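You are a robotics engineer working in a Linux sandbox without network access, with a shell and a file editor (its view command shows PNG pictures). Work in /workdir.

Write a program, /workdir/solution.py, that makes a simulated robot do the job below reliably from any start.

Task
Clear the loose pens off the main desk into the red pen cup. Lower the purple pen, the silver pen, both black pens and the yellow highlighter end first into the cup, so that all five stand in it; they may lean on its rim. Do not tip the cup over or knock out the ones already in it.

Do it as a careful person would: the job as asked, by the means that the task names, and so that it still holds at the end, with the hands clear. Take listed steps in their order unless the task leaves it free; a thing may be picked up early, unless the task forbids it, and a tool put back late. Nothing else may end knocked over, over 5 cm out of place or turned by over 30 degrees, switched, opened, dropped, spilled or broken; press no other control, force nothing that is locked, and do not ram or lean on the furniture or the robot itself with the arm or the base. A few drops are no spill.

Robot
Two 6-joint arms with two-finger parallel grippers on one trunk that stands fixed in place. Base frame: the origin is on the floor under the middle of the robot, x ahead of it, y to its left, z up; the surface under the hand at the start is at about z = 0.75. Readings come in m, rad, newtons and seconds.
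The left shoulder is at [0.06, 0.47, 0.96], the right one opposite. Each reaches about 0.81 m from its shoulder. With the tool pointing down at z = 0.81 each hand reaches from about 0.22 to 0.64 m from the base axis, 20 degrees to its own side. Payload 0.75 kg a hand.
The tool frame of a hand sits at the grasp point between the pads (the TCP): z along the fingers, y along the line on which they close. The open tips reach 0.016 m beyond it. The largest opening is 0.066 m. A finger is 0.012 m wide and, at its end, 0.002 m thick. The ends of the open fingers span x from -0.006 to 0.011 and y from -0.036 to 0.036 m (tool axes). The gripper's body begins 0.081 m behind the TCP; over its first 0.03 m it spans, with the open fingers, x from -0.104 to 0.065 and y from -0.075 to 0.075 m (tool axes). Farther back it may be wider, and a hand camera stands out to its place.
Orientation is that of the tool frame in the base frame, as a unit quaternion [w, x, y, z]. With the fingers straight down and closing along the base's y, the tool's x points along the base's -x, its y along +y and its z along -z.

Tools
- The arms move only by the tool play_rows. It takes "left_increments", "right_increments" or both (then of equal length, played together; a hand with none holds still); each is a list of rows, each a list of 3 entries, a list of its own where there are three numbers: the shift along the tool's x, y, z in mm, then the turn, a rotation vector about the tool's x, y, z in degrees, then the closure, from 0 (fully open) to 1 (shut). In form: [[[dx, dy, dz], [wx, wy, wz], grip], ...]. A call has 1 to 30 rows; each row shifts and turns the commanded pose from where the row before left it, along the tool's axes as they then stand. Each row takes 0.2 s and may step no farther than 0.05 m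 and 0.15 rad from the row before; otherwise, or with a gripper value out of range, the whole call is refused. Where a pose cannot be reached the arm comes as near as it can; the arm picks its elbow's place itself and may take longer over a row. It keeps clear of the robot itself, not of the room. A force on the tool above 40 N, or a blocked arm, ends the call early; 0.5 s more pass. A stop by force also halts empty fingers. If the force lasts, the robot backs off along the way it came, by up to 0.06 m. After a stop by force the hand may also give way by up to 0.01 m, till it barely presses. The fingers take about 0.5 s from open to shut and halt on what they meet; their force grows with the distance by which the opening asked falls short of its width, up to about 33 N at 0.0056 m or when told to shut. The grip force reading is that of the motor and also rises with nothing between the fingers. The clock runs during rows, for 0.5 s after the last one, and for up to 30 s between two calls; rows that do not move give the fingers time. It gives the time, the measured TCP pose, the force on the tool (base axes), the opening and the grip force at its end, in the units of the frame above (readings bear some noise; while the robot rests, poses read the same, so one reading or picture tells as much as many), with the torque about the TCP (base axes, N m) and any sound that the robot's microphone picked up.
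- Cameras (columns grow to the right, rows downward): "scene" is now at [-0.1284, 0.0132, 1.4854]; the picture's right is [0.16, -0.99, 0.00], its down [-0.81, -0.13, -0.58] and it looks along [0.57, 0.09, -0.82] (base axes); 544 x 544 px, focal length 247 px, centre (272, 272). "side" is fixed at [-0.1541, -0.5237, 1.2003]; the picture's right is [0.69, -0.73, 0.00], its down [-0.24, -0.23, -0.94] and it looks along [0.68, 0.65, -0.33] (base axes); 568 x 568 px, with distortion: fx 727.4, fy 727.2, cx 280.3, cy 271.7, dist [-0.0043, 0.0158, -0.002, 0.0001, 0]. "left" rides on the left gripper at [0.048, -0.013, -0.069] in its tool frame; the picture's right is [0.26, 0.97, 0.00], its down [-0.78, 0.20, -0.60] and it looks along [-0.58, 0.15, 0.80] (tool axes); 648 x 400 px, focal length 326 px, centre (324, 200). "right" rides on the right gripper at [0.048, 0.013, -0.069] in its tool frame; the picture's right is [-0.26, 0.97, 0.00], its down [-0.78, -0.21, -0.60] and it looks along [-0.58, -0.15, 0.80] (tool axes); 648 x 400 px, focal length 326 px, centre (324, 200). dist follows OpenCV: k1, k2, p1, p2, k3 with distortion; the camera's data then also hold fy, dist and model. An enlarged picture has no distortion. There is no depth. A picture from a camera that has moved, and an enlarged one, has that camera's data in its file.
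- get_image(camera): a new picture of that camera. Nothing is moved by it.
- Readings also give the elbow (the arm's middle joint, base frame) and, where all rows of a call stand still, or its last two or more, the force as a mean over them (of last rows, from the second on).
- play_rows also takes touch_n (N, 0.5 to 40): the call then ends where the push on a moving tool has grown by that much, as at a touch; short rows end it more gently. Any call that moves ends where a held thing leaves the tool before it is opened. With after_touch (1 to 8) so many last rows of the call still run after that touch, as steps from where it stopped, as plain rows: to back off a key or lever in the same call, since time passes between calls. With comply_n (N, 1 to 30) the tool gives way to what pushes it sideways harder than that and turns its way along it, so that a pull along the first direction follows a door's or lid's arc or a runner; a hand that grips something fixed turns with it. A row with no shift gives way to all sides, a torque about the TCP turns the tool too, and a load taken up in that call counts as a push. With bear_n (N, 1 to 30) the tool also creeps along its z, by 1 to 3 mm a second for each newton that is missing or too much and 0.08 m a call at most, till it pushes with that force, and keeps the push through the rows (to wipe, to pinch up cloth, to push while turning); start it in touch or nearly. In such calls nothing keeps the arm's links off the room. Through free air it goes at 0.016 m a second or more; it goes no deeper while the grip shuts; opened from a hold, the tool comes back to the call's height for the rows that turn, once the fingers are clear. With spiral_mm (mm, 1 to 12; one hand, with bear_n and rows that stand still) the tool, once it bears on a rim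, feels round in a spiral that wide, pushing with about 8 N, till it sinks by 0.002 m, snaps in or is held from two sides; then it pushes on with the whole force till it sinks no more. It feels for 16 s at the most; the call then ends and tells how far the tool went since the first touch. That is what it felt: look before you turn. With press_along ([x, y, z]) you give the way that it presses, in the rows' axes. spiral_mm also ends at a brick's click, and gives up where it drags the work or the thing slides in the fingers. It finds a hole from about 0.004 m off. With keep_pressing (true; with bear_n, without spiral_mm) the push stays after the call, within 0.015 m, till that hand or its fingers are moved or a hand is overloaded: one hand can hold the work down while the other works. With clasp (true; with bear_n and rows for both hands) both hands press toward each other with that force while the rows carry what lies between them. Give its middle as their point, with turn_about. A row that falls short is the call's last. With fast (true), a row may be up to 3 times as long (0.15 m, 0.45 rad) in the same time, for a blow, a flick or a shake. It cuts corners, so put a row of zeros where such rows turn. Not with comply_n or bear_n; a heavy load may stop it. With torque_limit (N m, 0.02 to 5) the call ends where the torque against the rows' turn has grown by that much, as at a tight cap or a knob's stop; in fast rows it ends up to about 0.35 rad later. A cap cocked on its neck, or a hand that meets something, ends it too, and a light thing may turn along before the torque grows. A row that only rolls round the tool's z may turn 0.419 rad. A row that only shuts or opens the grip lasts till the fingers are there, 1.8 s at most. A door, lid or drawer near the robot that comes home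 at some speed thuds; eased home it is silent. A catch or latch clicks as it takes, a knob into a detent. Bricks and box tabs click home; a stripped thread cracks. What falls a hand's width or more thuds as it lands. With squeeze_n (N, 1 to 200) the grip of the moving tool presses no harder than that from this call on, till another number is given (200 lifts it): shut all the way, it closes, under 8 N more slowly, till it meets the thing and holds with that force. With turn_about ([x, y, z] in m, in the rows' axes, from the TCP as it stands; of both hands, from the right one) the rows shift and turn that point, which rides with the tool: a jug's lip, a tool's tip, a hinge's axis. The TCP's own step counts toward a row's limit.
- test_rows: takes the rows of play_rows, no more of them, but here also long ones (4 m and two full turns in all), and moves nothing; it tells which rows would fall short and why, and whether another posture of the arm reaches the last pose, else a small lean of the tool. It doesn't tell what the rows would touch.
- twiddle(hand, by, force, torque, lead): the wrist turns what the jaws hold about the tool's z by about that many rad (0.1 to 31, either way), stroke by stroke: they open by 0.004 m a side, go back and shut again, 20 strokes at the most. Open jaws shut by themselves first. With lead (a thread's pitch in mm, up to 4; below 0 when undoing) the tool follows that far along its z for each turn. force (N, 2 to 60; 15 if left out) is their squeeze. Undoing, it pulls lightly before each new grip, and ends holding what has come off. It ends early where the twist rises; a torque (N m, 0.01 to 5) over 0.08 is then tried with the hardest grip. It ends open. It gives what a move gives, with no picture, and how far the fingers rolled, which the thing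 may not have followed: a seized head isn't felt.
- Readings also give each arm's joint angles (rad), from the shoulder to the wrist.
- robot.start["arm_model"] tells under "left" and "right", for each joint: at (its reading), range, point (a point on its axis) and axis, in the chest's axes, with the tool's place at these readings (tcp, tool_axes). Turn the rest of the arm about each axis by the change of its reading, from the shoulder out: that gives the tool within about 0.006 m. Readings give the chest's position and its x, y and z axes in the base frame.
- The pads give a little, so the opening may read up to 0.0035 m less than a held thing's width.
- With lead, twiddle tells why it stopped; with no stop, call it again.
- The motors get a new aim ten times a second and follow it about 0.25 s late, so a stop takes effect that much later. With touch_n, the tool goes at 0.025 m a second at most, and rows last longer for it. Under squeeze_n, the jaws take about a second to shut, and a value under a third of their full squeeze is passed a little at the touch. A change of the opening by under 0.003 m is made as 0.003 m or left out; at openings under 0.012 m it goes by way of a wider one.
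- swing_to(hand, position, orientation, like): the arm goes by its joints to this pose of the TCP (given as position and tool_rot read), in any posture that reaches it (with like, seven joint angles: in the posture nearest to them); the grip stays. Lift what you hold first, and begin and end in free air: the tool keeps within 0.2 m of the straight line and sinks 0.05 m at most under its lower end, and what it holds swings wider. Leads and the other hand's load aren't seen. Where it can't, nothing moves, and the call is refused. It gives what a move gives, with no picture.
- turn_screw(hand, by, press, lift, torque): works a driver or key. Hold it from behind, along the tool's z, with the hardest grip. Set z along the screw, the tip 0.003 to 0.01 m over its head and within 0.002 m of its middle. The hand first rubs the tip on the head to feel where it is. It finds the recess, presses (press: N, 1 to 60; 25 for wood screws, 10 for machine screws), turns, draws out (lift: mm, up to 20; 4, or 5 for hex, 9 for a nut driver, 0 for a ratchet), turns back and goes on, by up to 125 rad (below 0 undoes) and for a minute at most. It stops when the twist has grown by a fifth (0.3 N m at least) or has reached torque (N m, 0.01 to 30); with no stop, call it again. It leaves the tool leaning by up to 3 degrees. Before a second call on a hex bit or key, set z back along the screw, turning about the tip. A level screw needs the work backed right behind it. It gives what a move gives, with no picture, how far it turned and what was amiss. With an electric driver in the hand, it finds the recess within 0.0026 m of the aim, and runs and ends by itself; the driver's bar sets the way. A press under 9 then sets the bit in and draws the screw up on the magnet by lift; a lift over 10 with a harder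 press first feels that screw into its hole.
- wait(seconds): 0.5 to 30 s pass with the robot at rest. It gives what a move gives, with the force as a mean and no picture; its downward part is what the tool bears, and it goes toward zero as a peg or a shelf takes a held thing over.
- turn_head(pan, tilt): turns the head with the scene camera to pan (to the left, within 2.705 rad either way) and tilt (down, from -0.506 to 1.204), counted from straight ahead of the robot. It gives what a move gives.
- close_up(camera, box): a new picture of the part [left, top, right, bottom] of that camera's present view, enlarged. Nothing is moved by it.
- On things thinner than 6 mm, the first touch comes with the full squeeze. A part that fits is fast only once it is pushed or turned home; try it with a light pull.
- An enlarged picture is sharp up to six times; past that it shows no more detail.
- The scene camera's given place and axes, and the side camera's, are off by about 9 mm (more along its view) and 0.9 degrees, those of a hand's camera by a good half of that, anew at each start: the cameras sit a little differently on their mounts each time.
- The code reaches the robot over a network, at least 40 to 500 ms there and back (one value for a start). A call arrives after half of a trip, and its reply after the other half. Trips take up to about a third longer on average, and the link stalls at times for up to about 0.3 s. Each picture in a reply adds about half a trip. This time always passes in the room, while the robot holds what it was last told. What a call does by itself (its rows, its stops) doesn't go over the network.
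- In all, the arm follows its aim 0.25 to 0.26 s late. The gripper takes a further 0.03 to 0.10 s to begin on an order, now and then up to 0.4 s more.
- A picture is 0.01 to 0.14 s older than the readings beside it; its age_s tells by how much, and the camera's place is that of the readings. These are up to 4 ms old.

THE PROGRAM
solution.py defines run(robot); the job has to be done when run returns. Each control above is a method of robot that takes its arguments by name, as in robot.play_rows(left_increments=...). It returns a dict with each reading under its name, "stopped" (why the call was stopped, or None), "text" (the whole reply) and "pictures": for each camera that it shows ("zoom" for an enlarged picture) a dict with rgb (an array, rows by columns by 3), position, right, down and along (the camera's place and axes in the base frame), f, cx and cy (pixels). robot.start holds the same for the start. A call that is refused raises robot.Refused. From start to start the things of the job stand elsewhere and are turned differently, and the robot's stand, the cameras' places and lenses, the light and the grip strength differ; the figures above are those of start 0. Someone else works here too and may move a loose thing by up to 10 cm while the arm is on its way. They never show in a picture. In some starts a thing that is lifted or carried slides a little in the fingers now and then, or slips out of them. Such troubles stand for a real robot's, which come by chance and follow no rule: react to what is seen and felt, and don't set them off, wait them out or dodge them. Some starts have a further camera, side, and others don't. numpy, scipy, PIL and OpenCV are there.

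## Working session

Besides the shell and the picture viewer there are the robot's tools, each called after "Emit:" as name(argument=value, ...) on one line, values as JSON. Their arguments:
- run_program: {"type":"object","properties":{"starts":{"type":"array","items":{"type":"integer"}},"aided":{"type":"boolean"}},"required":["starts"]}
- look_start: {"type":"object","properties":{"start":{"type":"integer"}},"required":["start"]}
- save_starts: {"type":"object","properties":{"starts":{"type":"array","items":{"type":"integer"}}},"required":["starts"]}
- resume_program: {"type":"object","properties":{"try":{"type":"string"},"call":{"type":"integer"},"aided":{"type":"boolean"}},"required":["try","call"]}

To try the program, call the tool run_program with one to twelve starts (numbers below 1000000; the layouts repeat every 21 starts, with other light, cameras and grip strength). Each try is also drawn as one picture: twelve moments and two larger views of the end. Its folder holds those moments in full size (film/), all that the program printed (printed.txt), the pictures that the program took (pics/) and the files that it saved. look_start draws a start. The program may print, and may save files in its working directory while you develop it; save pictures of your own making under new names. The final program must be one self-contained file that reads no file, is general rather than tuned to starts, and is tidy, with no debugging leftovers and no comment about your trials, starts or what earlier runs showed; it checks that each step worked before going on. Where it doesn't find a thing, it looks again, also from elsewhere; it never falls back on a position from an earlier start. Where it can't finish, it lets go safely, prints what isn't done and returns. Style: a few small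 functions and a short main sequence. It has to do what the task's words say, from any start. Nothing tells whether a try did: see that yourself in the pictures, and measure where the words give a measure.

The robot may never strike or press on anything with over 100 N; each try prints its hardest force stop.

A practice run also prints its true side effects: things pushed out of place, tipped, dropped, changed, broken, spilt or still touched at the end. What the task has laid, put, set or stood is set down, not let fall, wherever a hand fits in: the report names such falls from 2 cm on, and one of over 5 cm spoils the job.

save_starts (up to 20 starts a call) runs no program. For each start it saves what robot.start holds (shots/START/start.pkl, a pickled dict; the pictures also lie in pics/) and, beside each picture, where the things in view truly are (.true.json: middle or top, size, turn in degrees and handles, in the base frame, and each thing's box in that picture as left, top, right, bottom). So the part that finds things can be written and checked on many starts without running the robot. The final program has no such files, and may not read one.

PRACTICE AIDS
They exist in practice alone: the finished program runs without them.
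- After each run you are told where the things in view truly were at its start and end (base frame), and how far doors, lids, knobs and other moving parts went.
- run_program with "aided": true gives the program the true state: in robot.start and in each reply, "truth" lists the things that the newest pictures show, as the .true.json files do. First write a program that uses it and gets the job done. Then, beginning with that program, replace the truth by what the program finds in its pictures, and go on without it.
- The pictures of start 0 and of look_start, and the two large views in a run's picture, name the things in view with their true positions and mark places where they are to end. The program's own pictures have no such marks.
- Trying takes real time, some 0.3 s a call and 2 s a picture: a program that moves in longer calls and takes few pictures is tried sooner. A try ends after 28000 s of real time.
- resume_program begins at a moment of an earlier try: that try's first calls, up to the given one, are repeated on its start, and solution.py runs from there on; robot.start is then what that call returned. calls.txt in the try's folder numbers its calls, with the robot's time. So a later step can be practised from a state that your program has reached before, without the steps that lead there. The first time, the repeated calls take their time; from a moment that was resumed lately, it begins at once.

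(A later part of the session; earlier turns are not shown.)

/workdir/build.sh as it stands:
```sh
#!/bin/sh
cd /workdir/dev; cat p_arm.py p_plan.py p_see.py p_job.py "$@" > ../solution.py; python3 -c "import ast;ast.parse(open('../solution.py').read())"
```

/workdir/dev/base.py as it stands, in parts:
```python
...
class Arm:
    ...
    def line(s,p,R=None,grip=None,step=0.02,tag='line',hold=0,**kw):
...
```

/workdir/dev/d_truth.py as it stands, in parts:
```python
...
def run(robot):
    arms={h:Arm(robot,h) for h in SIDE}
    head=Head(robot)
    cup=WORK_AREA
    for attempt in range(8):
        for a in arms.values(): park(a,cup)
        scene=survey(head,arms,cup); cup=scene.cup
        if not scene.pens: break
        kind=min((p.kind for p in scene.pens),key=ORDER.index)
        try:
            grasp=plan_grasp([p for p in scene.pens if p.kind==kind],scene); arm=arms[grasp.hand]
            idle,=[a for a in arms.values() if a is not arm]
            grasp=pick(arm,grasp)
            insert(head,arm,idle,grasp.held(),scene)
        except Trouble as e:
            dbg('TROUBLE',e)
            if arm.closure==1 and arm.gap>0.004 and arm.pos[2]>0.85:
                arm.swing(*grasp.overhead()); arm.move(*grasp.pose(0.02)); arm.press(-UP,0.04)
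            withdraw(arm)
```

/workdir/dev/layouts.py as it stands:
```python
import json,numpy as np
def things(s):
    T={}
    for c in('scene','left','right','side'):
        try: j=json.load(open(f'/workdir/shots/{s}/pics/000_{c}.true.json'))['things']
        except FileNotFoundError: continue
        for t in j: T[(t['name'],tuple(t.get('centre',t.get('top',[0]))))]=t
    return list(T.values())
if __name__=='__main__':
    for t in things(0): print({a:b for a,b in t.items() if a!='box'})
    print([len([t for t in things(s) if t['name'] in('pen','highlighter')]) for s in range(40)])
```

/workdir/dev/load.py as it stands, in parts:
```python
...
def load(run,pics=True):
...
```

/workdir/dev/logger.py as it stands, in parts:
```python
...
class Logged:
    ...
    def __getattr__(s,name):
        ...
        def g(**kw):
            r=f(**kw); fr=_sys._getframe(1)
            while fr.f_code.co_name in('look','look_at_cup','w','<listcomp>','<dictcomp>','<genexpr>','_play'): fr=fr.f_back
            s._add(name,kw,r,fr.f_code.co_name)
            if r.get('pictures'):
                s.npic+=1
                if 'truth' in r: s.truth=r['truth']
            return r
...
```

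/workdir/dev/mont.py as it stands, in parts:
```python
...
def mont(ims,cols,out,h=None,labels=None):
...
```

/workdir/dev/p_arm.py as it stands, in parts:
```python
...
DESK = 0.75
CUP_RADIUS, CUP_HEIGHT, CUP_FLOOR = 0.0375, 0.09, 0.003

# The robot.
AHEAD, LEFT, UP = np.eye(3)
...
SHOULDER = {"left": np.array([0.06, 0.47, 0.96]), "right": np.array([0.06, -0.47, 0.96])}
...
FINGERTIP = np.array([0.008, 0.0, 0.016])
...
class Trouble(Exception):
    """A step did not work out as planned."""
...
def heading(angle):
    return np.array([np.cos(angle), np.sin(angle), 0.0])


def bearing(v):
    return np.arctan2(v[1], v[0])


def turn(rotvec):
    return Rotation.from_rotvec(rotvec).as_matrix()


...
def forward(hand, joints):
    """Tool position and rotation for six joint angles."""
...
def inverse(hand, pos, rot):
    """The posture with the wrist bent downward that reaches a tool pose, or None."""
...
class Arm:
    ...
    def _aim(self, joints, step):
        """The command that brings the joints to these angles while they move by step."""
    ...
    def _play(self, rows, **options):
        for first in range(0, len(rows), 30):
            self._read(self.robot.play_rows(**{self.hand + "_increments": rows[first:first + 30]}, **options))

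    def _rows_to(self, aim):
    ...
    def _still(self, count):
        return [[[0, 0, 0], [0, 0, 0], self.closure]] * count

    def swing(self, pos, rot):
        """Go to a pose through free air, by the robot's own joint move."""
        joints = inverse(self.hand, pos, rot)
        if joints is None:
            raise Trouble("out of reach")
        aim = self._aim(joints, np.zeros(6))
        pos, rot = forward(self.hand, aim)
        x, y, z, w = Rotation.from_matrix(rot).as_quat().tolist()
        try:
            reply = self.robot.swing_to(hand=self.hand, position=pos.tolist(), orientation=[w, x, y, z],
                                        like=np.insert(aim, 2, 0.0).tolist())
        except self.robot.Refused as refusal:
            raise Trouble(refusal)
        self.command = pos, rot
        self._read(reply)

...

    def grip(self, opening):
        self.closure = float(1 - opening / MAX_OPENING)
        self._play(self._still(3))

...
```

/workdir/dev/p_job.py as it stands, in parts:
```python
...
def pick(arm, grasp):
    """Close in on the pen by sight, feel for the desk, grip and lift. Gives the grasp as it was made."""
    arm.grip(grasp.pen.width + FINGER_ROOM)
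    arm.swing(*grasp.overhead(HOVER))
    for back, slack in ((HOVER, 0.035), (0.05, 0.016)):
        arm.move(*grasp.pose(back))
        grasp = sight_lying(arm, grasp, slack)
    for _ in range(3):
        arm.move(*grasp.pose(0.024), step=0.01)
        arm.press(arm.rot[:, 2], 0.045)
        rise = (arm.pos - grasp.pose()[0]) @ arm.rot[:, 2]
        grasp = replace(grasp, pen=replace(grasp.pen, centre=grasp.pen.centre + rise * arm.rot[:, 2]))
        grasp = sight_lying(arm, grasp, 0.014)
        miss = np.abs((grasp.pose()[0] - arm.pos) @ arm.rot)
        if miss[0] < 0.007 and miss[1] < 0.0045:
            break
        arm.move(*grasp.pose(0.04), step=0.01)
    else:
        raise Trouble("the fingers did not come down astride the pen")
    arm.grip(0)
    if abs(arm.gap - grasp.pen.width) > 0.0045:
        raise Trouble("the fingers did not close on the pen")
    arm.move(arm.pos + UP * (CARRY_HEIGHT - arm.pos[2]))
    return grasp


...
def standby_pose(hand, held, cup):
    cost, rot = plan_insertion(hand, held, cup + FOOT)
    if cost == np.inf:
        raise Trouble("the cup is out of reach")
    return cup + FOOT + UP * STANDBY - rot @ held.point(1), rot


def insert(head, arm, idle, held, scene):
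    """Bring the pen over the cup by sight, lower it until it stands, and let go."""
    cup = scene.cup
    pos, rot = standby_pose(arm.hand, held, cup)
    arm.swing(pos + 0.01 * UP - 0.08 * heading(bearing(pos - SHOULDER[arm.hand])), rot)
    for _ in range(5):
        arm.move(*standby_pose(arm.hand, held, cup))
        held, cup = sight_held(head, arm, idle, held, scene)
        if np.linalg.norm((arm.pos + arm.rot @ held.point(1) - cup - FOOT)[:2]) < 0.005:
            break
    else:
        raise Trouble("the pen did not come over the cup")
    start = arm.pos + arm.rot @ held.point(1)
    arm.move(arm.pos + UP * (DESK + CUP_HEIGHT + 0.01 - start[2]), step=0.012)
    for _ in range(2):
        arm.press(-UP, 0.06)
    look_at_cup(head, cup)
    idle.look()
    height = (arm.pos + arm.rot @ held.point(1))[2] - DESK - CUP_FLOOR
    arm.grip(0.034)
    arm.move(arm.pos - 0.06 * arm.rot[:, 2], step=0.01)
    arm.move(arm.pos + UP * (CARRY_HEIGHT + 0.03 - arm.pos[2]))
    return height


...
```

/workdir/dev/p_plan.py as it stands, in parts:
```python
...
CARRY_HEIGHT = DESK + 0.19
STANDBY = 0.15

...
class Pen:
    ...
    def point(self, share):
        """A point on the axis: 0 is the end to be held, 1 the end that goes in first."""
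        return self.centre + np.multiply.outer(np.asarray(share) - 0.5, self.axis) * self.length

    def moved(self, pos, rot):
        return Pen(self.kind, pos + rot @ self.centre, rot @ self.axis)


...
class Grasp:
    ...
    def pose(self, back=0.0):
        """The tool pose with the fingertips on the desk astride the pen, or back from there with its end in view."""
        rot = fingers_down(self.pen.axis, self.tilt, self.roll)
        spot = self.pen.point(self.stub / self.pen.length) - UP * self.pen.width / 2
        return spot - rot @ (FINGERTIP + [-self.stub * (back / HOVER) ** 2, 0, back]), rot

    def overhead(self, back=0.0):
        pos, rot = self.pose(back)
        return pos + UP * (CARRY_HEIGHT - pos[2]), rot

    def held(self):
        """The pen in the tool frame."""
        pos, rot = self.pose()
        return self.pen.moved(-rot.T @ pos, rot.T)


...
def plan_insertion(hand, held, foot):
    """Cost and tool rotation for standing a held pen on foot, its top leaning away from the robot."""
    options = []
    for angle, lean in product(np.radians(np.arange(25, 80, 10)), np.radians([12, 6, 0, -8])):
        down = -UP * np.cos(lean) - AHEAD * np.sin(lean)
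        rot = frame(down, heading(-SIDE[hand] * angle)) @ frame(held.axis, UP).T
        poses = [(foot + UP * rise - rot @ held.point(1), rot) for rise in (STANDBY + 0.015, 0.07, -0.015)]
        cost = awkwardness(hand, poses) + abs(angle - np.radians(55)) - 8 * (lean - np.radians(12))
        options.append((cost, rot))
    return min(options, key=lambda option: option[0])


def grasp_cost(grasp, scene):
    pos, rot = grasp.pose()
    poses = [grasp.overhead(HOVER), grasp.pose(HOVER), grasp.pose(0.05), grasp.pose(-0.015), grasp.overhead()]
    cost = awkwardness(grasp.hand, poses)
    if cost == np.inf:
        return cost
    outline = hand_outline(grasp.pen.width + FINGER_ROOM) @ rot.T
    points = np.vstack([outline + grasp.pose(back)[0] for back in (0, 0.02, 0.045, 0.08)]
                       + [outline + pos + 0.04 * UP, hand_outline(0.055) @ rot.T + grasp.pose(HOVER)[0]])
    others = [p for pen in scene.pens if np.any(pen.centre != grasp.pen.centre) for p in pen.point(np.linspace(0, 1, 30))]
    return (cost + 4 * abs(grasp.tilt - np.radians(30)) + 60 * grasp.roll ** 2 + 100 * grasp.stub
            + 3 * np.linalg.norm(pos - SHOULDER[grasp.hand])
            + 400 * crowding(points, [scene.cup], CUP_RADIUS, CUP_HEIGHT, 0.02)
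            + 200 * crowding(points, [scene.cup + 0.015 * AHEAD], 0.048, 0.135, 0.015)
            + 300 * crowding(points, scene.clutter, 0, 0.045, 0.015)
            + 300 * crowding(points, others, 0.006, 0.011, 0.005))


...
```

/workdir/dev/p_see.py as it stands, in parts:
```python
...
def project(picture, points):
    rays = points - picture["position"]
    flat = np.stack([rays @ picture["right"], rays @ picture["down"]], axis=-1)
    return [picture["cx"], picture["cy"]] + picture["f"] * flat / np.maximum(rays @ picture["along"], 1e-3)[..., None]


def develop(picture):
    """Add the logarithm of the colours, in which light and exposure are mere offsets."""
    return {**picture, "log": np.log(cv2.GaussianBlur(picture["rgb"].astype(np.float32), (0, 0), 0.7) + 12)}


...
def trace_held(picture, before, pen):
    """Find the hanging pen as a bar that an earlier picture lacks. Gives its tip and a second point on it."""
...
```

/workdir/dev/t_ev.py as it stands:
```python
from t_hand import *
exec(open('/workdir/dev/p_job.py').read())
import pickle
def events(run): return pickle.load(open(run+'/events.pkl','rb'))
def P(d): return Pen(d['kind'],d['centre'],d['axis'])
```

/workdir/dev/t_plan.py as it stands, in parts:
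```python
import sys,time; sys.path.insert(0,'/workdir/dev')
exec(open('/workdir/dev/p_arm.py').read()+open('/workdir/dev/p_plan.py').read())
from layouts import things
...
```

```bash
cd /workdir/dev; cat > t_held.py <<'E'
from t_ev import *
def cases(run):
    log=load(run); ev=events(run); out=[]
    for name,n0,n1,args,err,res in ev:
        if name!='sight_held': continue
        arm=args[1]; idle=args[2]['hand']; held=P(args[3])
        pics=[develop(next(iter(log[i][2]['pictures'].values()))) for i in (n0,n0+1)]
        j=max(i for i in range(n0) if log[i][3]['tag']=='survey' and log[i][0]=='close_up')
        k=max(i for i in range(n0) if log[i][3]['tag']=='survey' and log[i][1].get('camera')==idle)
        before=[develop(next(iter(log[i][2]['pictures'].values()))) for i in (j,k)]
        T=log[n0][2].get('truth',[])
        out.append(dict(run=run,n=n0,arm=arm,held=held,pics=pics,before=before,cup=args[4]['cup'],truth=T,err=err))
    return out
if __name__=='__main__':
    ims=[]
    for run in sys.argv[1:]:
        for c in cases(run):
            e=c['held'].moved(c['arm']['pos'],c['arm']['rot'])
            for pic,b in zip(c['pics'],c['before']):
                im=pic['rgb'][:,:,::-1].copy()
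                try:
                    tr=trace_held(pic,b,e); uv=project(pic,np.array(tr)).astype(int); cv2.line(im,tuple(uv[0]),tuple(uv[1]),(0,255,0),1)
                except Trouble as x: print(x)
                for u in project(pic,e.point([0,1])).astype(int): cv2.circle(im,tuple(u),3,(255,0,0),1)
                ims.append(im)
    mont(ims,4,'../v/a.png',330)
E
python3 t_held.py ../runs/009_start4 ../runs/009_start9
```

```text
(no output)
```

View /workdir/v/a.png

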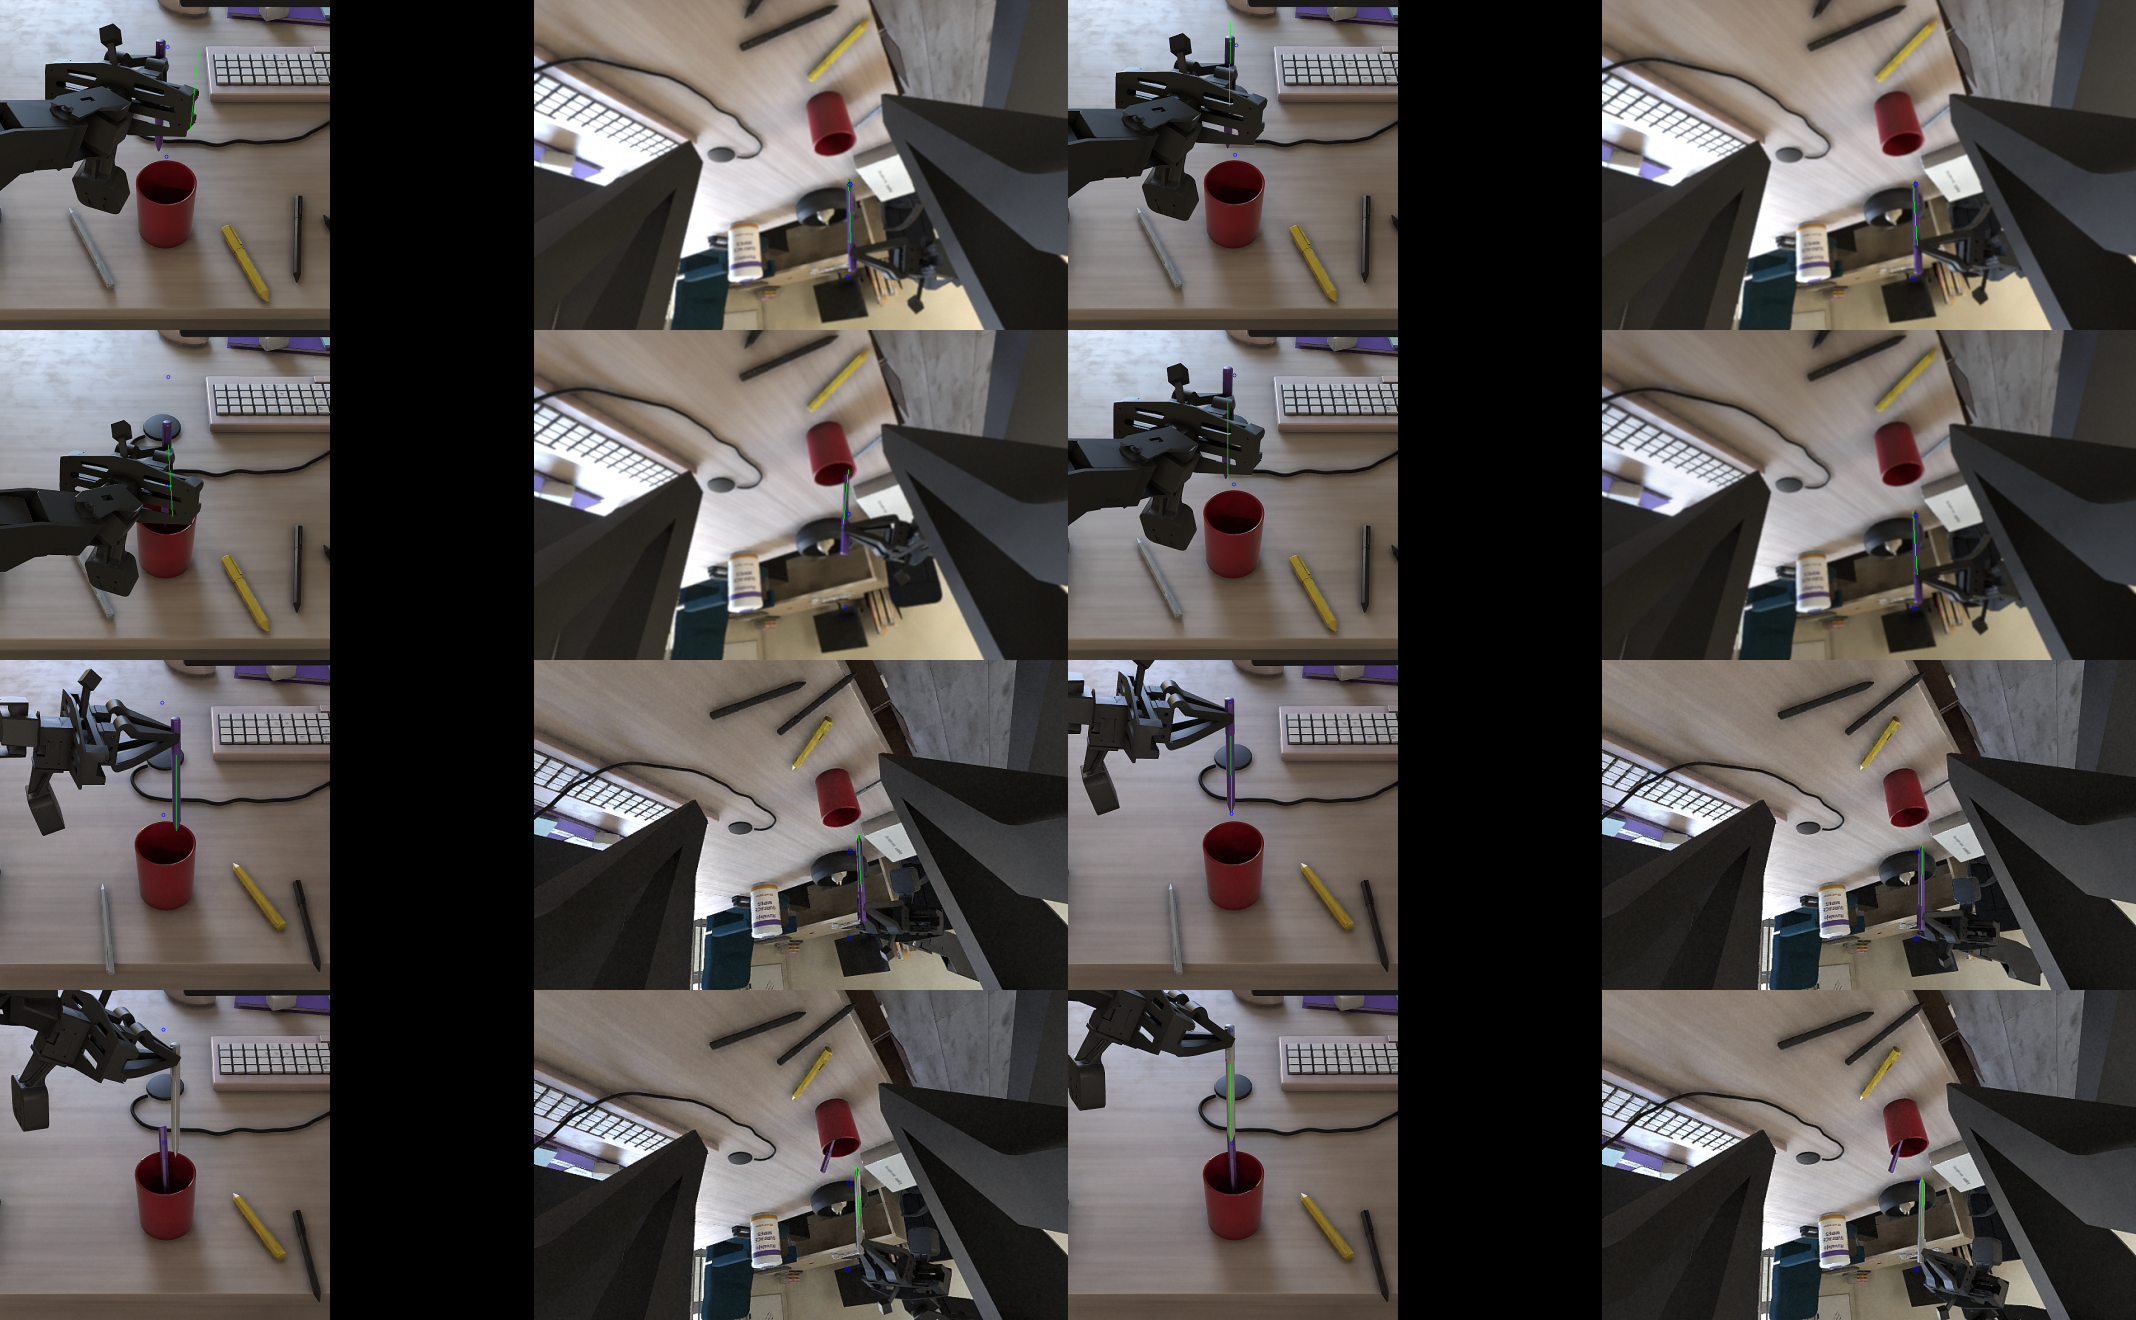

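```bash
cd /workdir/dev; python3 - <<'E'
s=open('p_arm.py').read()
a=s.index('    def swing('); b=s.index('    def grip(')
s=s[:a]+'''    def _follow(self, path):
        if any(joints is None for joints in path) or np.abs(np.diff(path, axis=0)).max() > 1.0:
            raise Trouble("out of reach")
        steps = np.diff(path, axis=0) * (len(path) - 1)
        aims = [self._aim(joints, step) for joints, step in zip(path, [steps[0], *steps])]
        self._play([row for aim in aims for row in self._rows_to(aim)] + self._still(2))

    def move(self, pos, rot=None, step=0.02):
        """Go to a pose along a straight line, by about step a row."""
        spin = np.zeros(3) if rot is None else Rotation.from_matrix(self.rot.T @ rot).as_rotvec()
        count = int(max(np.linalg.norm(pos - self.pos) / step, np.linalg.norm(spin) / 0.1)) + 1
        self._follow([self.joints] + [inverse(self.hand, self.pos + (pos - self.pos) * s, self.rot @ turn(spin * s))
                                      for s in np.arange(1, count + 1) / count])

    def swing(self, pos, rot, tip=FINGERTIP):
        """Go to a pose by turning the joints evenly, raised wherever the tip would dip on the way."""
        goal = inverse(self.hand, pos, rot)
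        if goal is None:
            raise Trouble("out of reach")
        floor = min(SAFE_HEIGHT, (pos + rot @ tip)[2])
        count = int(max(np.linalg.norm(goal - self.joints) / 0.13, np.linalg.norm(pos - self.pos) / 0.03)) + 1
        path = [self.joints]
        for joints in np.linspace(self.joints, goal, count + 1)[1:]:
            pos, rot = forward(self.hand, joints)
            raised = inverse(self.hand, pos + UP * max(0, floor - (pos + rot @ tip)[2]), rot)
            path.append(joints if raised is None else raised)
        self._follow(path)

    def press(self, distance, force):
        """Creep down until the tool bears on something with that force."""
        before = self.pos
        self._play(self._still(min(int(distance / 0.0032) + 3, 30)), bear_n=force,
                   press_along=(self.command[1].T @ -UP).tolist())
        self.command = self.command[0] + UP * (self.pos - before)[2], self.command[1]

'''+s[b:]
s=s.replace('''CUP_RADIUS, CUP_HEIGHT, CUP_FLOOR = 0.0375, 0.09, 0.003
''','''CUP_RADIUS, CUP_HEIGHT, CUP_FLOOR = 0.0375, 0.09, 0.003
SAFE_HEIGHT = DESK + 0.16
''')
open('p_arm.py','w').write(s)
s=open('p_plan.py').read()
s=s.replace('np.radians(np.arange(25, 80, 10))','np.radians([55, 65, 75, 85, 95])').replace('abs(angle - np.radians(55))','2 * abs(angle - np.radians(75))')
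open('p_plan.py','w').write(s)
s=open('p_job.py').read()
s=s.replace('''        arm.move(*grasp.pose(0.024), step=0.01)
        arm.press(arm.rot[:, 2], 0.045)
        rise = (arm.pos - grasp.pose()[0]) @ arm.rot[:, 2]
        grasp = replace(grasp, pen=replace(grasp.pen, centre=grasp.pen.centre + rise * arm.rot[:, 2]))
''','''        pos, rot = grasp.pose()
        arm.move(pos + 0.014 * UP, rot, step=0.01)
        arm.press(0.035, force=6)
        grasp = replace(grasp, pen=grasp.pen.moved(UP * (arm.pos - pos)[2], np.eye(3)))
''')
s=s.replace('arm.press(-UP, 0.06)','arm.press(0.06, force=2)')
s=s.replace('''    arm.swing(pos + 0.01 * UP - 0.08 * heading(bearing(pos - SHOULDER[arm.hand])), rot)
    for _ in range(5):
        arm.move(*standby_pose(arm.hand, held, cup))
''','''    arm.swing(pos + 0.015 * UP, rot, held.point(1))
    for _ in range(5):
        arm.swing(*standby_pose(arm.hand, held, cup), held.point(1))
''')
open('p_job.py','w').write(s)
s=open('d_truth.py').read()
s=s.replace("arm.swing(*grasp.overhead()); arm.move(*grasp.pose(0.02)); arm.press(-UP,0.04)","arm.swing(*grasp.overhead(),grasp.held().point(1)); arm.move(grasp.pose()[0]+0.02*UP); arm.press(0.04,2)")
open('d_truth.py','w').write(s)
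s=open('logger.py').read()
s=s.replace("'<genexpr>','_play')","'<genexpr>','_play','_follow')")
open('logger.py','w').write(s)
E
cat t_plan.py
```

```text
import sys,time; sys.path.insert(0,'/workdir/dev')
exec(open('/workdir/dev/p_arm.py').read()+open('/workdir/dev/p_plan.py').read())
from layouts import things
np.set_printoptions(precision=3,suppress=True,linewidth=200)
def true_scene(T):
    ps=sorted([t for t in T if t['name']=='pen'],key=lambda t:-t['centre'][1])+[t for t in T if t['name']=='highlighter']
    pens=[Pen(k,np.array(t['centre']),heading(np.radians(t['yaw']))) for k,t in zip(ORDER,ps)]
    cup=np.array([t['centre'] for t in T if t['name']=='pen cup'][0]); cup[2]=DESK
    cl=[]
    for t in T:
        if 'box' in t['name']:
            a=heading(np.radians(t['yaw'])); b=np.cross(UP,a)
            cl=[np.array(t['centre'])+a*u+b*v for u in np.linspace(-.1475,.1475,30) for v in np.linspace(-.055,.055,12)]
    return Scene(cup,pens,np.array(cl))
if __name__=='__main__':
  for s in range(21):
    sc=true_scene(things(s)); out=[]
    while sc.pens:
        pen=sc.pens[0]; t=time.time(); g=plan_grasp([p for p in sc.pens if p.kind==pen.kind],sc); pos,rot=g.pose(); held=g.held()
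        foot=sc.cup+[-0.012,0,CUP_FLOOR]; ci,R=plan_insertion(g.hand,held,foot)
        outline=hand_outline(pen.width+FINGER_ROOM); pts=np.vstack([outline@rot.T+p for p in(pos,pos-0.025*rot[:,2],pos-0.08*rot[:,2])])
        c1=0.1-crowding(pts,[sc.cup],CUP_RADIUS,CUP_HEIGHT,0.1); c2=0.1-crowding(pts,sc.clutter,0,0.042,0.1)
        q0=inverse(g.hand,pos+UP*(CARRY_HEIGHT-pos[2]),rot); q1=inverse(g.hand,foot+UP*(STANDBY+0.01)-R@held.point(1)-0.08*unit((foot-SHOULDER[g.hand])*[1,1,0]),R)
        P=np.vstack([np.vstack([outline,held.point(np.linspace(0,1,8))])@r.T+p for p,r in(forward(g.hand,q0+(q1-q0)*u) for u in np.linspace(0,1,20))])
        c3=0.1-crowding(P,[sc.cup+0.015*AHEAD],0.048,0.135,0.1)
        lean=np.degrees(np.arcsin(-(R@held.axis)[0]))
        out.append(f"{g.hand[0]} s{g.stub*1e3:.0f} t{np.degrees(g.tilt):.0f} r{np.degrees(g.roll):.0f} {c1*1e3:.0f}/{c2*1e3:.0f}/{c3*1e3:.0f} az{np.degrees(bearing(R[:,2])):.0f} l{lean:.0f} w{q1[4]:.1f}")
        sc.pens=[p for p in sc.pens if np.any(p.centre!=g.pen.centre)]
    print(s,' | '.join(out),f'{time.time()-t:.1f}s')
```

```bash
cd /workdir/dev; sed -i 's/-0.08\*unit((foot-SHOULDER\[g.hand\])\*\[1,1,0\]),R)/,R)/; s/w{q1\[4\]:.1f}/w{q1[3]:.1f},{q1[4]:.1f}/' t_plan.py; python3 t_plan.py
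```

```text
0 l s21 t30 r0 66/57/0 az-82 l12 w0.9,1.0 | l s21 t30 r0 96/88/-1 az-82 l12 w0.9,1.0 | r s21 t30 r0 100/100/6 az73 l12 w0.7,0.9 | r s21 t30 r0 100/100/4 az73 l12 w0.7,0.9 | r s18 t30 r0 100/100/17 az82 l12 w0.9,1.0 0.5s
1 l s21 t30 r0 100/87/1 az-82 l12 w0.9,1.0 | l s21 t30 r0 53/84/-7 az-82 l12 w0.9,1.0 | r s21 t30 r0 100/100/2 az82 l12 w0.9,1.0 | r s21 t38 r0 100/100/10 az75 l12 w0.6,1.0 | r s18 t20 r0 93/100/1 az80 l12 w1.2,0.8 0.3s
2 l s21 t30 r7 50/17/-1 az-82 l12 w0.9,1.0 | l s21 t30 r0 85/95/-2 az-82 l12 w0.9,1.0 | r s21 t30 r0 100/100/8 az73 l12 w0.7,0.9 | r s21 t30 r0 99/100/8 az73 l12 w0.7,0.9 | r s18 t30 r0 71/100/6 az82 l12 w0.8,1.0 0.3s
3 l s21 t20 r7 75/5/-2 az-80 l12 w1.4,0.8 | l s21 t38 r0 18/85/-5 az-85 l12 w0.8,1.0 | r s21 t30 r0 42/100/2 az82 l12 w0.9,0.8 | r s21 t38 r0 100/100/5 az85 l12 w0.7,1.0 | r s18 t38 r7 21/100/-7 az85 l12 w0.7,0.9 0.3s
4 l s21 t20 r0 96/20/15 az-80 l12 w1.4,0.7 | l s21 t30 r0 28/100/2 az-82 l12 w1.0,0.8 | r s21 t30 r0 82/100/2 az82 l12 w1.0,0.8 | r s21 t30 r-7 100/100/5 az82 l12 w1.0,0.8 | r s18 t30 r-7 81/100/3 az82 l12 w1.1,0.8 0.3s
5 l s21 t30 r0 100/36/2 az-82 l12 w0.9,1.0 | l s21 t30 r0 100/89/1 az-82 l12 w0.9,1.0 | r s21 t38 r0 100/100/9 az75 l12 w0.6,1.0 | r s21 t38 r0 100/100/9 az75 l12 w0.6,1.0 | r s18 t30 r0 100/100/17 az82 l12 w0.9,0.9 0.3s
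6 l s21 t10 r7 79/16/0 az-78 l12 w1.5,0.8 | r s21 t30 r0 90/100/-24 az82 l12 w0.9,1.0 | r s21 t30 r0 100/100/5 az82 l12 w0.9,1.0 | r s21 t10 r0 100/100/5 az78 l12 w1.5,0.9 | r s18 t30 r0 99/100/1 az82 l12 w0.9,1.0 0.3s
7 l s21 t30 r0 97/25/3 az-82 l12 w1.0,0.7 | l s21 t38 r0 21/37/-2 az-85 l12 w0.7,0.9 | r s21 t30 r0 100/100/15 az82 l12 w1.1,0.7 | r s21 t30 r0 100/100/13 az82 l12 w1.1,0.7 | r s18 t10 r0 41/100/-1 az87 l12 w1.8,0.9 0.2s
8 l s21 t30 r-7 28/22/-6 az-82 l12 w1.0,0.9 | l s21 t30 r0 77/14/12 az-82 l12 w1.0,0.9 | r s21 t30 r0 100/100/14 az82 l12 w0.9,0.9 | r s21 t30 r0 99/100/4 az82 l12 w0.9,0.9 | r s18 t30 r0 61/100/-1 az82 l12 w0.9,0.9 0.3s
9 l s21 t20 r0 53/22/-0 az-80 l12 w1.3,0.8 | l s21 t30 r0 73/100/1 az-82 l12 w1.0,0.9 | r s21 t30 r0 100/100/2 az82 l12 w0.9,0.9 | r s21 t30 r0 100/100/4 az82 l12 w0.9,0.9 | r s18 t20 r0 66/100/0 az80 l12 w1.3,0.7 0.3s
10 l s21 t10 r0 82/13/15 az-78 l12 w1.7,0.7 | l s21 t30 r0 41/53/13 az-82 l12 w0.9,0.9 | r s21 t10 r0 100/100/8 az78 l12 w1.7,0.8 | r s21 t30 r0 100/100/3 az82 l12 w1.0,0.9 | r s18 t30 r0 95/100/2 az82 l12 w1.0,0.8 0.3s
11 l s21 t30 r7 100/52/20 az-82 l12 w1.0,0.8 | l s21 t30 r0 73/89/2 az-82 l12 w1.0,0.7 | r s21 t38 r0 100/100/3 az85 l12 w0.8,0.9 | r s21 t30 r0 100/100/6 az82 l12 w1.0,0.8 | r s18 t20 r-7 80/100/27 az80 l12 w1.5,0.7 0.3s
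12 l s21 t30 r0 99/51/3 az-73 l12 w0.8,0.9 | l s21 t30 r0 29/96/-4 az-73 l12 w0.8,0.9 | r s21 t30 r0 100/100/7 az68 l6 w0.7,0.8 | r s21 t30 r0 100/100/5 az68 l6 w0.7,0.8 | r s18 t30 r0 57/100/3 az62 l12 w0.5,0.8 0.3s
13 l s21 t20 r0 100/15/0 az-80 l12 w1.3,0.7 | l s21 t30 r0 70/58/-6 az-82 l12 w0.9,0.9 | r s21 t38 r0 100/100/4 az85 l12 w0.8,1.0 | r s21 t10 r0 100/100/9 az78 l12 w1.7,0.8 | r s18 t30 r0 53/100/-2 az82 l12 w1.0,0.9 0.3s
14 l s21 t30 r0 100/70/2 az-82 l12 w0.9,1.1 | l s21 t30 r0 100/80/-2 az-82 l12 w0.9,1.1 | r s21 t30 r0 100/100/9 az68 l6 w0.7,0.8 | r s21 t30 r0 100/100/13 az68 l6 w0.7,0.8 | r s18 t30 r0 100/100/5 az73 l12 w0.7,0.9 0.3s
15 l s21 t10 r7 78/100/26 az-78 l12 w1.7,0.8 | l s21 t30 r0 43/100/-3 az-82 l12 w1.0,0.9 | r s21 t30 r0 100/100/3 az82 l12 w0.9,0.8 | r s21 t30 r0 70/100/-1 az82 l12 w0.9,0.8 | r s18 t30 r0 56/100/-3 az82 l12 w0.9,0.8 0.1s
16 l s21 t30 r0 23/46/0 az-82 l12 w1.1,0.9 | l s21 t38 r-13 4/40/-6 az-85 l12 w0.8,1.0 | r s21 t30 r0 100/100/3 az82 l12 w0.8,0.8 | r s21 t30 r-7 100/100/6 az82 l12 w0.8,0.8 | r s18 t30 r0 24/100/-3 az82 l12 w0.9,0.8 0.4s
17 l s21 t30 r0 100/39/3 az-82 l12 w0.9,1.0 | l s21 t30 r0 96/39/-5 az-82 l12 w0.9,1.0 | r s21 t30 r0 100/100/4 az82 l12 w0.9,1.0 | r s21 t30 r0 100/100/8 az82 l12 w0.9,1.0 | l s18 t30 r0 21/100/16 az-82 l12 w0.9,0.9 0.3s
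18 l s21 t10 r0 68/5/11 az-78 l12 w1.6,0.8 | l s21 t30 r0 33/88/-7 az-82 l12 w0.9,0.9 | r s21 t30 r0 100/100/4 az82 l12 w0.9,0.9 | r s21 t20 r0 100/100/2 az80 l12 w1.3,0.8 | r s18 t30 r0 89/100/16 az82 l12 w1.0,0.9 0.3s
19 l s21 t30 r-7 100/12/14 az-82 l12 w0.9,1.1 | l s21 t30 r0 39/23/11 az-82 l12 w0.9,1.1 | r s21 t20 r0 100/100/7 az70 l12 w0.9,0.7 | r s21 t20 r0 100/100/13 az70 l12 w0.9,0.7 | r s18 t30 r0 85/100/1 az68 l6 w0.7,0.8 0.3s
20 l s21 t30 r0 100/49/1 az-82 l12 w0.9,0.7 | l s21 t30 r0 61/86/-4 az-82 l12 w0.9,0.7 | r s21 t30 r0 100/100/2 az82 l12 w1.1,0.8 | r s21 t30 r0 100/100/2 az82 l12 w1.1,0.8 | r s18 t38 r13 13/100/-4 az85 l12 w0.9,0.8 0.3s
```

```bash
cd /workdir/dev; sed -i 's/SAFE_HEIGHT = DESK + 0.16/SAFE_HEIGHT = DESK + 0.17/' p_arm.py; sed -i 's/arm.swing(pos + 0.015 \* UP, rot, held.point(1))/arm.swing(pos + 0.025 * UP, rot, held.point(1))/' p_job.py; sed -i 's/^STANDBY = 0.15/STANDBY = 0.155/' p_plan.py; ../build.sh d_truth.py logger.py
```

```text
(no output)
```

Emit:
run_program(starts=[2,4,7,9,6,16], aided=true)

```text
start 2: the program ran to its end; ended at 295 s after 171 calls; force stops 1, the hardest at 42 N; side effects: none; picture: runs/010_start2/film.png
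truly, at the start (base frame, m): pen middle [0.642, 0.196, 0.755], turned -4.0 degrees; red pen cup top [0.544, 0.029, 0.753], turned -50.0 degrees; pen middle [0.476, 0.125, 0.755], turned 4.0 degrees; pen middle [0.615, -0.175, 0.755], turned -174.0 degrees; pen cup middle [0.544, 0.029, 0.795], turned -50.0 degrees; pen middle [0.603, -0.223, 0.755], turned -7.0 degrees; highlighter middle [0.57, -0.08, 0.757], turned -143.0 degrees; cable tray box middle [0.515, 0.398, 0.771], turned -91.0 degrees
truly, at the end (base frame, m): pen middle [0.555, 0.025, 0.815], turned 171.0 degrees; red pen cup top [0.544, 0.029, 0.753], turned -50.0 degrees; pen middle [0.478, 0.118, 0.755], turned 1.0 degrees; pen middle [0.615, -0.175, 0.755], turned -174.0 degrees; pen cup middle [0.544, 0.029, 0.795], turned -50.0 degrees; pen middle [0.603, -0.223, 0.755], turned -7.0 degrees; highlighter middle [0.57, -0.08, 0.757], turned -143.0 degrees; cable tray box middle [0.515, 0.398, 0.771], turned -91.0 degrees

start 4: the program ran to its end; ended at 551 s after 287 calls; force stops 2, the hardest at 47 N; side effects: none; picture: runs/010_start4/film.png
truly, at the start (base frame, m): pen middle [0.518, 0.114, 0.755], turned 108.0 degrees; red pen cup top [0.446, -0.021, 0.753], turned -150.0 degrees; pen middle [0.411, 0.078, 0.755], turned -154.0 degrees; pen middle [0.424, -0.195, 0.755], turned -9.0 degrees; pen cup middle [0.446, -0.021, 0.795], turned -150.0 degrees; pen middle [0.395, -0.258, 0.755], turned -162.0 degrees; highlighter middle [0.382, -0.123, 0.757], turned 21.0 degrees; cable tray box middle [0.415, 0.348, 0.771], turned -91.0 degrees
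truly, at the end (base frame, m): pen middle [0.481, -0.023, 0.815], turned -14.0 degrees; red pen cup top [0.472, -0.016, 0.753], turned -149.0 degrees; pen middle [0.454, -0.004, 0.819], turned -155.0 degrees; pen middle [0.462, -0.012, 0.824], turned 22.0 degrees; pen cup middle [0.472, -0.016, 0.795], turned -149.0 degrees; pen middle [0.395, -0.258, 0.755], turned -162.0 degrees; highlighter middle [0.382, -0.123, 0.757], turned 21.0 degrees; cable tray box middle [0.415, 0.348, 0.771], turned -91.0 degrees; monitor lead middle [0.665, -0.207, 0.782]; cat figure middle [0.64, 0.395, 0.797], turned -90.0 degrees; desk bowl middle [0.64, 0.405, 0.785], turned -90.0 degrees
truly, parts that move: monitor arm elbow turns from -30 (shut) to 20 (open) degrees: 0 at the start, 0 to 0 on the way, 0 at the end; desk monitor turns from -25 (shut) to 25 (open) degrees: 0 at the start, 0 to 0 on the way, 0 at the end

start 7: the program ran to its end; ended at 443 s after 236 calls; force stops 0; side effects: none; picture: runs/010_start7/film.png
truly, at the start (base frame, m): pen middle [0.401, 0.139, 0.755], turned 172.0 degrees; red pen cup top [0.412, -0.024, 0.753], turned -74.0 degrees; pen middle [0.462, 0.104, 0.755], turned 2.0 degrees; pen middle [0.519, -0.167, 0.755], turned -116.0 degrees; pen cup middle [0.412, -0.024, 0.795], turned -74.0 degrees; pen middle [0.419, -0.315, 0.755], turned 101.0 degrees; highlighter middle [0.392, -0.137, 0.757], turned 44.0 degrees; cable tray box middle [0.415, 0.348, 0.771], turned -91.0 degrees
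truly, at the end (base frame, m): pen middle [0.402, -0.032, 0.816], turned 12.0 degrees; red pen cup top [0.388, -0.022, 0.753], turned -67.0 degrees; pen middle [0.39, -0.002, 0.817], turned -151.0 degrees; pen middle [0.405, -0.018, 0.821], turned -10.0 degrees; pen cup middle [0.388, -0.022, 0.795], turned -67.0 degrees; pen middle [0.403, -0.007, 0.818], turned 168.0 degrees; highlighter middle [0.391, -0.023, 0.813], turned -176.0 degrees; cable tray box middle [0.415, 0.348, 0.771], turned -91.0 degrees; cat figure middle [0.64, 0.395, 0.797], turned -90.0 degrees; desk bowl middle [0.64, 0.405, 0.785], turned -90.0 degrees; monitor arm elbow middle [0.708, -0.535, 1.02], turned to 0.0 degrees (shut -30.0, open 20.0); monitor lead middle [0.665, -0.207, 0.782]; desk monitor middle [0.817, -0.369, 1.023], turned to 0.0 degrees (shut -25.0, open 25.0)
truly, parts that move: monitor arm elbow turns from -30 (shut) to 20 (open) degrees: 0 at the start, 0 to 0 on the way, 0 at the end; desk monitor turns from -25 (shut) to 25 (open) degrees: 0 at the start, 0 to 0 on the way, 0 at the end

start 9: the program crashed; ended at 252 s after 131 calls; force stops 1, the hardest at 40 N; side effects: none; picture: runs/010_start9/film.png
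truly, at the start (base frame, m): pen middle [0.551, 0.173, 0.755], turned 165.0 degrees; red pen cup top [0.487, 0.025, 0.753], turned -20.0 degrees; pen middle [0.422, 0.1, 0.755], turned -172.0 degrees; pen middle [0.425, -0.154, 0.755], turned 5.0 degrees; pen cup middle [0.487, 0.025, 0.795], turned -20.0 degrees; pen middle [0.482, -0.212, 0.755], turned -18.0 degrees; highlighter middle [0.472, -0.093, 0.757], turned -152.0 degrees; cable tray box middle [0.465, 0.398, 0.771], turned -91.0 degrees
truly, at the end (base frame, m): pen middle [0.498, 0.024, 0.814], turned -9.0 degrees; red pen cup top [0.487, 0.025, 0.753], turned -20.0 degrees; pen middle [0.423, 0.1, 0.755], turned -172.0 degrees; pen middle [0.425, -0.154, 0.755], turned 5.0 degrees; pen cup middle [0.487, 0.025, 0.795], turned -20.0 degrees; pen middle [0.482, -0.212, 0.755], turned -18.0 degrees; highlighter middle [0.472, -0.093, 0.757], turned -152.0 degrees; cable tray box middle [0.465, 0.398, 0.771], turned -91.0 degrees; monitor arm elbow middle [0.758, -0.485, 1.02], turned to 0.0 degrees (shut -30.0, open 20.0); monitor lead middle [0.715, -0.157, 0.782]
truly, parts that move: monitor arm elbow turns from -30 (shut) to 20 (open) degrees: 0 at the start, 0 to 0 on the way, 0 at the end
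Traceback (most recent call last):
  File "solution.py", line 661, in run
    grasp=pick(arm,grasp)
  File "solution.py", line 707, in w
    try: r=f(*a,**k)
           ~^^^^^^^^
  File "solution.py", line 558, in pick
    grasp = sight_lying(arm, grasp, 0.014)
  File "solution.py", line 707, in w
    try: r=f(*a,**k)
           ~^^^^^^^^
  File "solution.py", line 542, in sight_lying
    raise Trouble("the pen is not where it was")
<run_path>.Trouble: the pen is not where it was

During handling of the above exception, another exception occurred:

Traceback (most recent call last):
  File "solution.py", line 732, in run
    try: _run(r)
         ~~~~^^^
  File "solution.py", line 667, in run
    withdraw(arm)
    ~~~~~~~~^^^^^
  File "solution.py", line 621, in withdraw
    arm.move(arm.pos + UP * (CARRY_HEIGHT - arm.pos[2]))
    ~~~~~~~~^^^^^^^^^^^^^^^^^^^^^^^^^^^^^^^^^^^^^^^^^^^^
  File "solution.py", line 155, in move
    self._follow([self.joints] + [inverse(self.hand, self.pos + (pos - self.pos) * s, self.rot @ turn(spin * s))
    ~~~~~~~~~~~~^^^^^^^^^^^^^^^^^^^^^^^^^^^^^^^^^^^^^^^^^^^^^^^^^^^^^^^^^^^^^^^^^^^^^^^^^^^^^^^^^^^^^^^^^^^^^^^^
  File "solution.py", line 149, in _follow
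    self._play([row for aim in aims for row in self._rows_to(aim)] + self._still(2))
    ~~~~~~~~~~^^^^^^^^^^^^^^^^^^^^^^^^^^^^^^^^^^^^^^^^^^^^^^^^^^^^^^^^^^^^^^^^^^^^^^
  File "solution.py", line 130, in _play
    self._read(self.robot.play_rows(**{self.hand + "_increments": rows[first:first + 30]}, **options))
    ~~~~~~~~~~^^^^^^^^^^^^^^^^^^^^^^^^^^^^^^^^^^^^^^^^^^^^^^^^^^^^^^^^^^^^^^^^^^^^^^^^^^^^^^^^^^^^^^^^
  File "solution.py", line 117, in _read
    raise Trouble(reply["stopped"])
<run_path>.Trouble: stopped in row 3 (left hand): the force on the tool passed its limit at 40 N (the readings are from after the stop); the commanded pose is now the measured one

start 6: the program ran to its end; ended at 493 s after 285 calls; force stops 1, the hardest at 42 N; side effects: none; picture: runs/010_start6/film.png
truly, at the start (base frame, m): pen middle [0.548, 0.132, 0.755], turned 156.0 degrees; red pen cup top [0.552, -0.032, 0.753], turned 72.0 degrees; pen middle [0.464, 0.056, 0.755], turned 15.0 degrees; pen middle [0.443, -0.18, 0.755], turned -160.0 degrees; pen cup middle [0.552, -0.032, 0.795], turned 72.0 degrees; pen middle [0.422, -0.278, 0.755], turned 144.0 degrees; highlighter middle [0.45, -0.12, 0.757], turned 0.0 degrees; cable tray box middle [0.465, 0.348, 0.771], turned -91.0 degrees
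truly, at the end (base frame, m): pen middle [0.573, -0.046, 0.815], turned 21.0 degrees; red pen cup top [0.56, -0.045, 0.753], turned 66.0 degrees; pen middle [0.555, -0.063, 0.817], turned 126.0 degrees; pen middle [0.443, -0.18, 0.755], turned -160.0 degrees; pen cup middle [0.56, -0.045, 0.795], turned 66.0 degrees; pen middle [0.425, -0.275, 0.755], turned 139.0 degrees; highlighter middle [0.45, -0.12, 0.757], turned 0.0 degrees; cable tray box middle [0.465, 0.348, 0.771], turned -91.0 degrees; monitor lead middle [0.715, -0.207, 0.782]; cat figure middle [0.69, 0.395, 0.797], turned -90.0 degrees; desk bowl middle [0.69, 0.405, 0.785], turned -90.0 degrees
truly, parts that move: monitor arm elbow turns from -30 (shut) to 20 (open) degrees: 0 at the start, 0 to 0 on the way, 0 at the end; desk monitor turns from -25 (shut) to 25 (open) degrees: 0 at the start, 0 to 0 on the way, 0 at the end

start 16: the program ran to its end; ended at 405 s after 241 calls; force stops 0; side effects: pen cup was pushed out of place; picture: runs/010_start16/film.png
truly, at the start (base frame, m): pen middle [0.478, 0.18, 0.755], turned -172.0 degrees; red pen cup top [0.47, 0.064, 0.753], turned -106.0 degrees; pen middle [0.529, 0.134, 0.755], turned -175.0 degrees; pen middle [0.421, -0.137, 0.755], turned -9.0 degrees; pen cup middle [0.47, 0.064, 0.795], turned -106.0 degrees; pen middle [0.482, -0.214, 0.755], turned -169.0 degrees; highlighter middle [0.472, -0.047, 0.757], turned -6.0 degrees; cable tray box middle [0.465, 0.398, 0.771], turned -91.0 degrees
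truly, at the end (base frame, m): pen middle [0.53, 0.038, 0.814], turned 4.0 degrees; red pen cup top [0.519, 0.034, 0.753], turned -109.0 degrees; pen middle [0.542, 0.114, 0.755], turned -171.0 degrees; pen middle [0.421, -0.137, 0.755], turned -9.0 degrees; pen cup middle [0.519, 0.034, 0.795], turned -109.0 degrees; pen middle [0.482, -0.214, 0.755], turned -169.0 degrees; highlighter middle [0.472, -0.047, 0.757], turned -6.0 degrees; cable tray box middle [0.465, 0.398, 0.771], turned -91.0 degrees; monitor lead middle [0.715, -0.157, 0.782]; cat figure middle [0.69, 0.445, 0.797], turned -90.0 degrees; desk bowl middle [0.69, 0.455, 0.785], turned -90.0 degrees; monitor arm elbow middle [0.758, -0.485, 1.02], turned to 0.0 degrees (shut -30.0, open 20.0)
truly, parts that move: monitor arm elbow turns from -30 (shut) to 20 (open) degrees: 0 at the start, 0 to 0 on the way, 0 at the end
```

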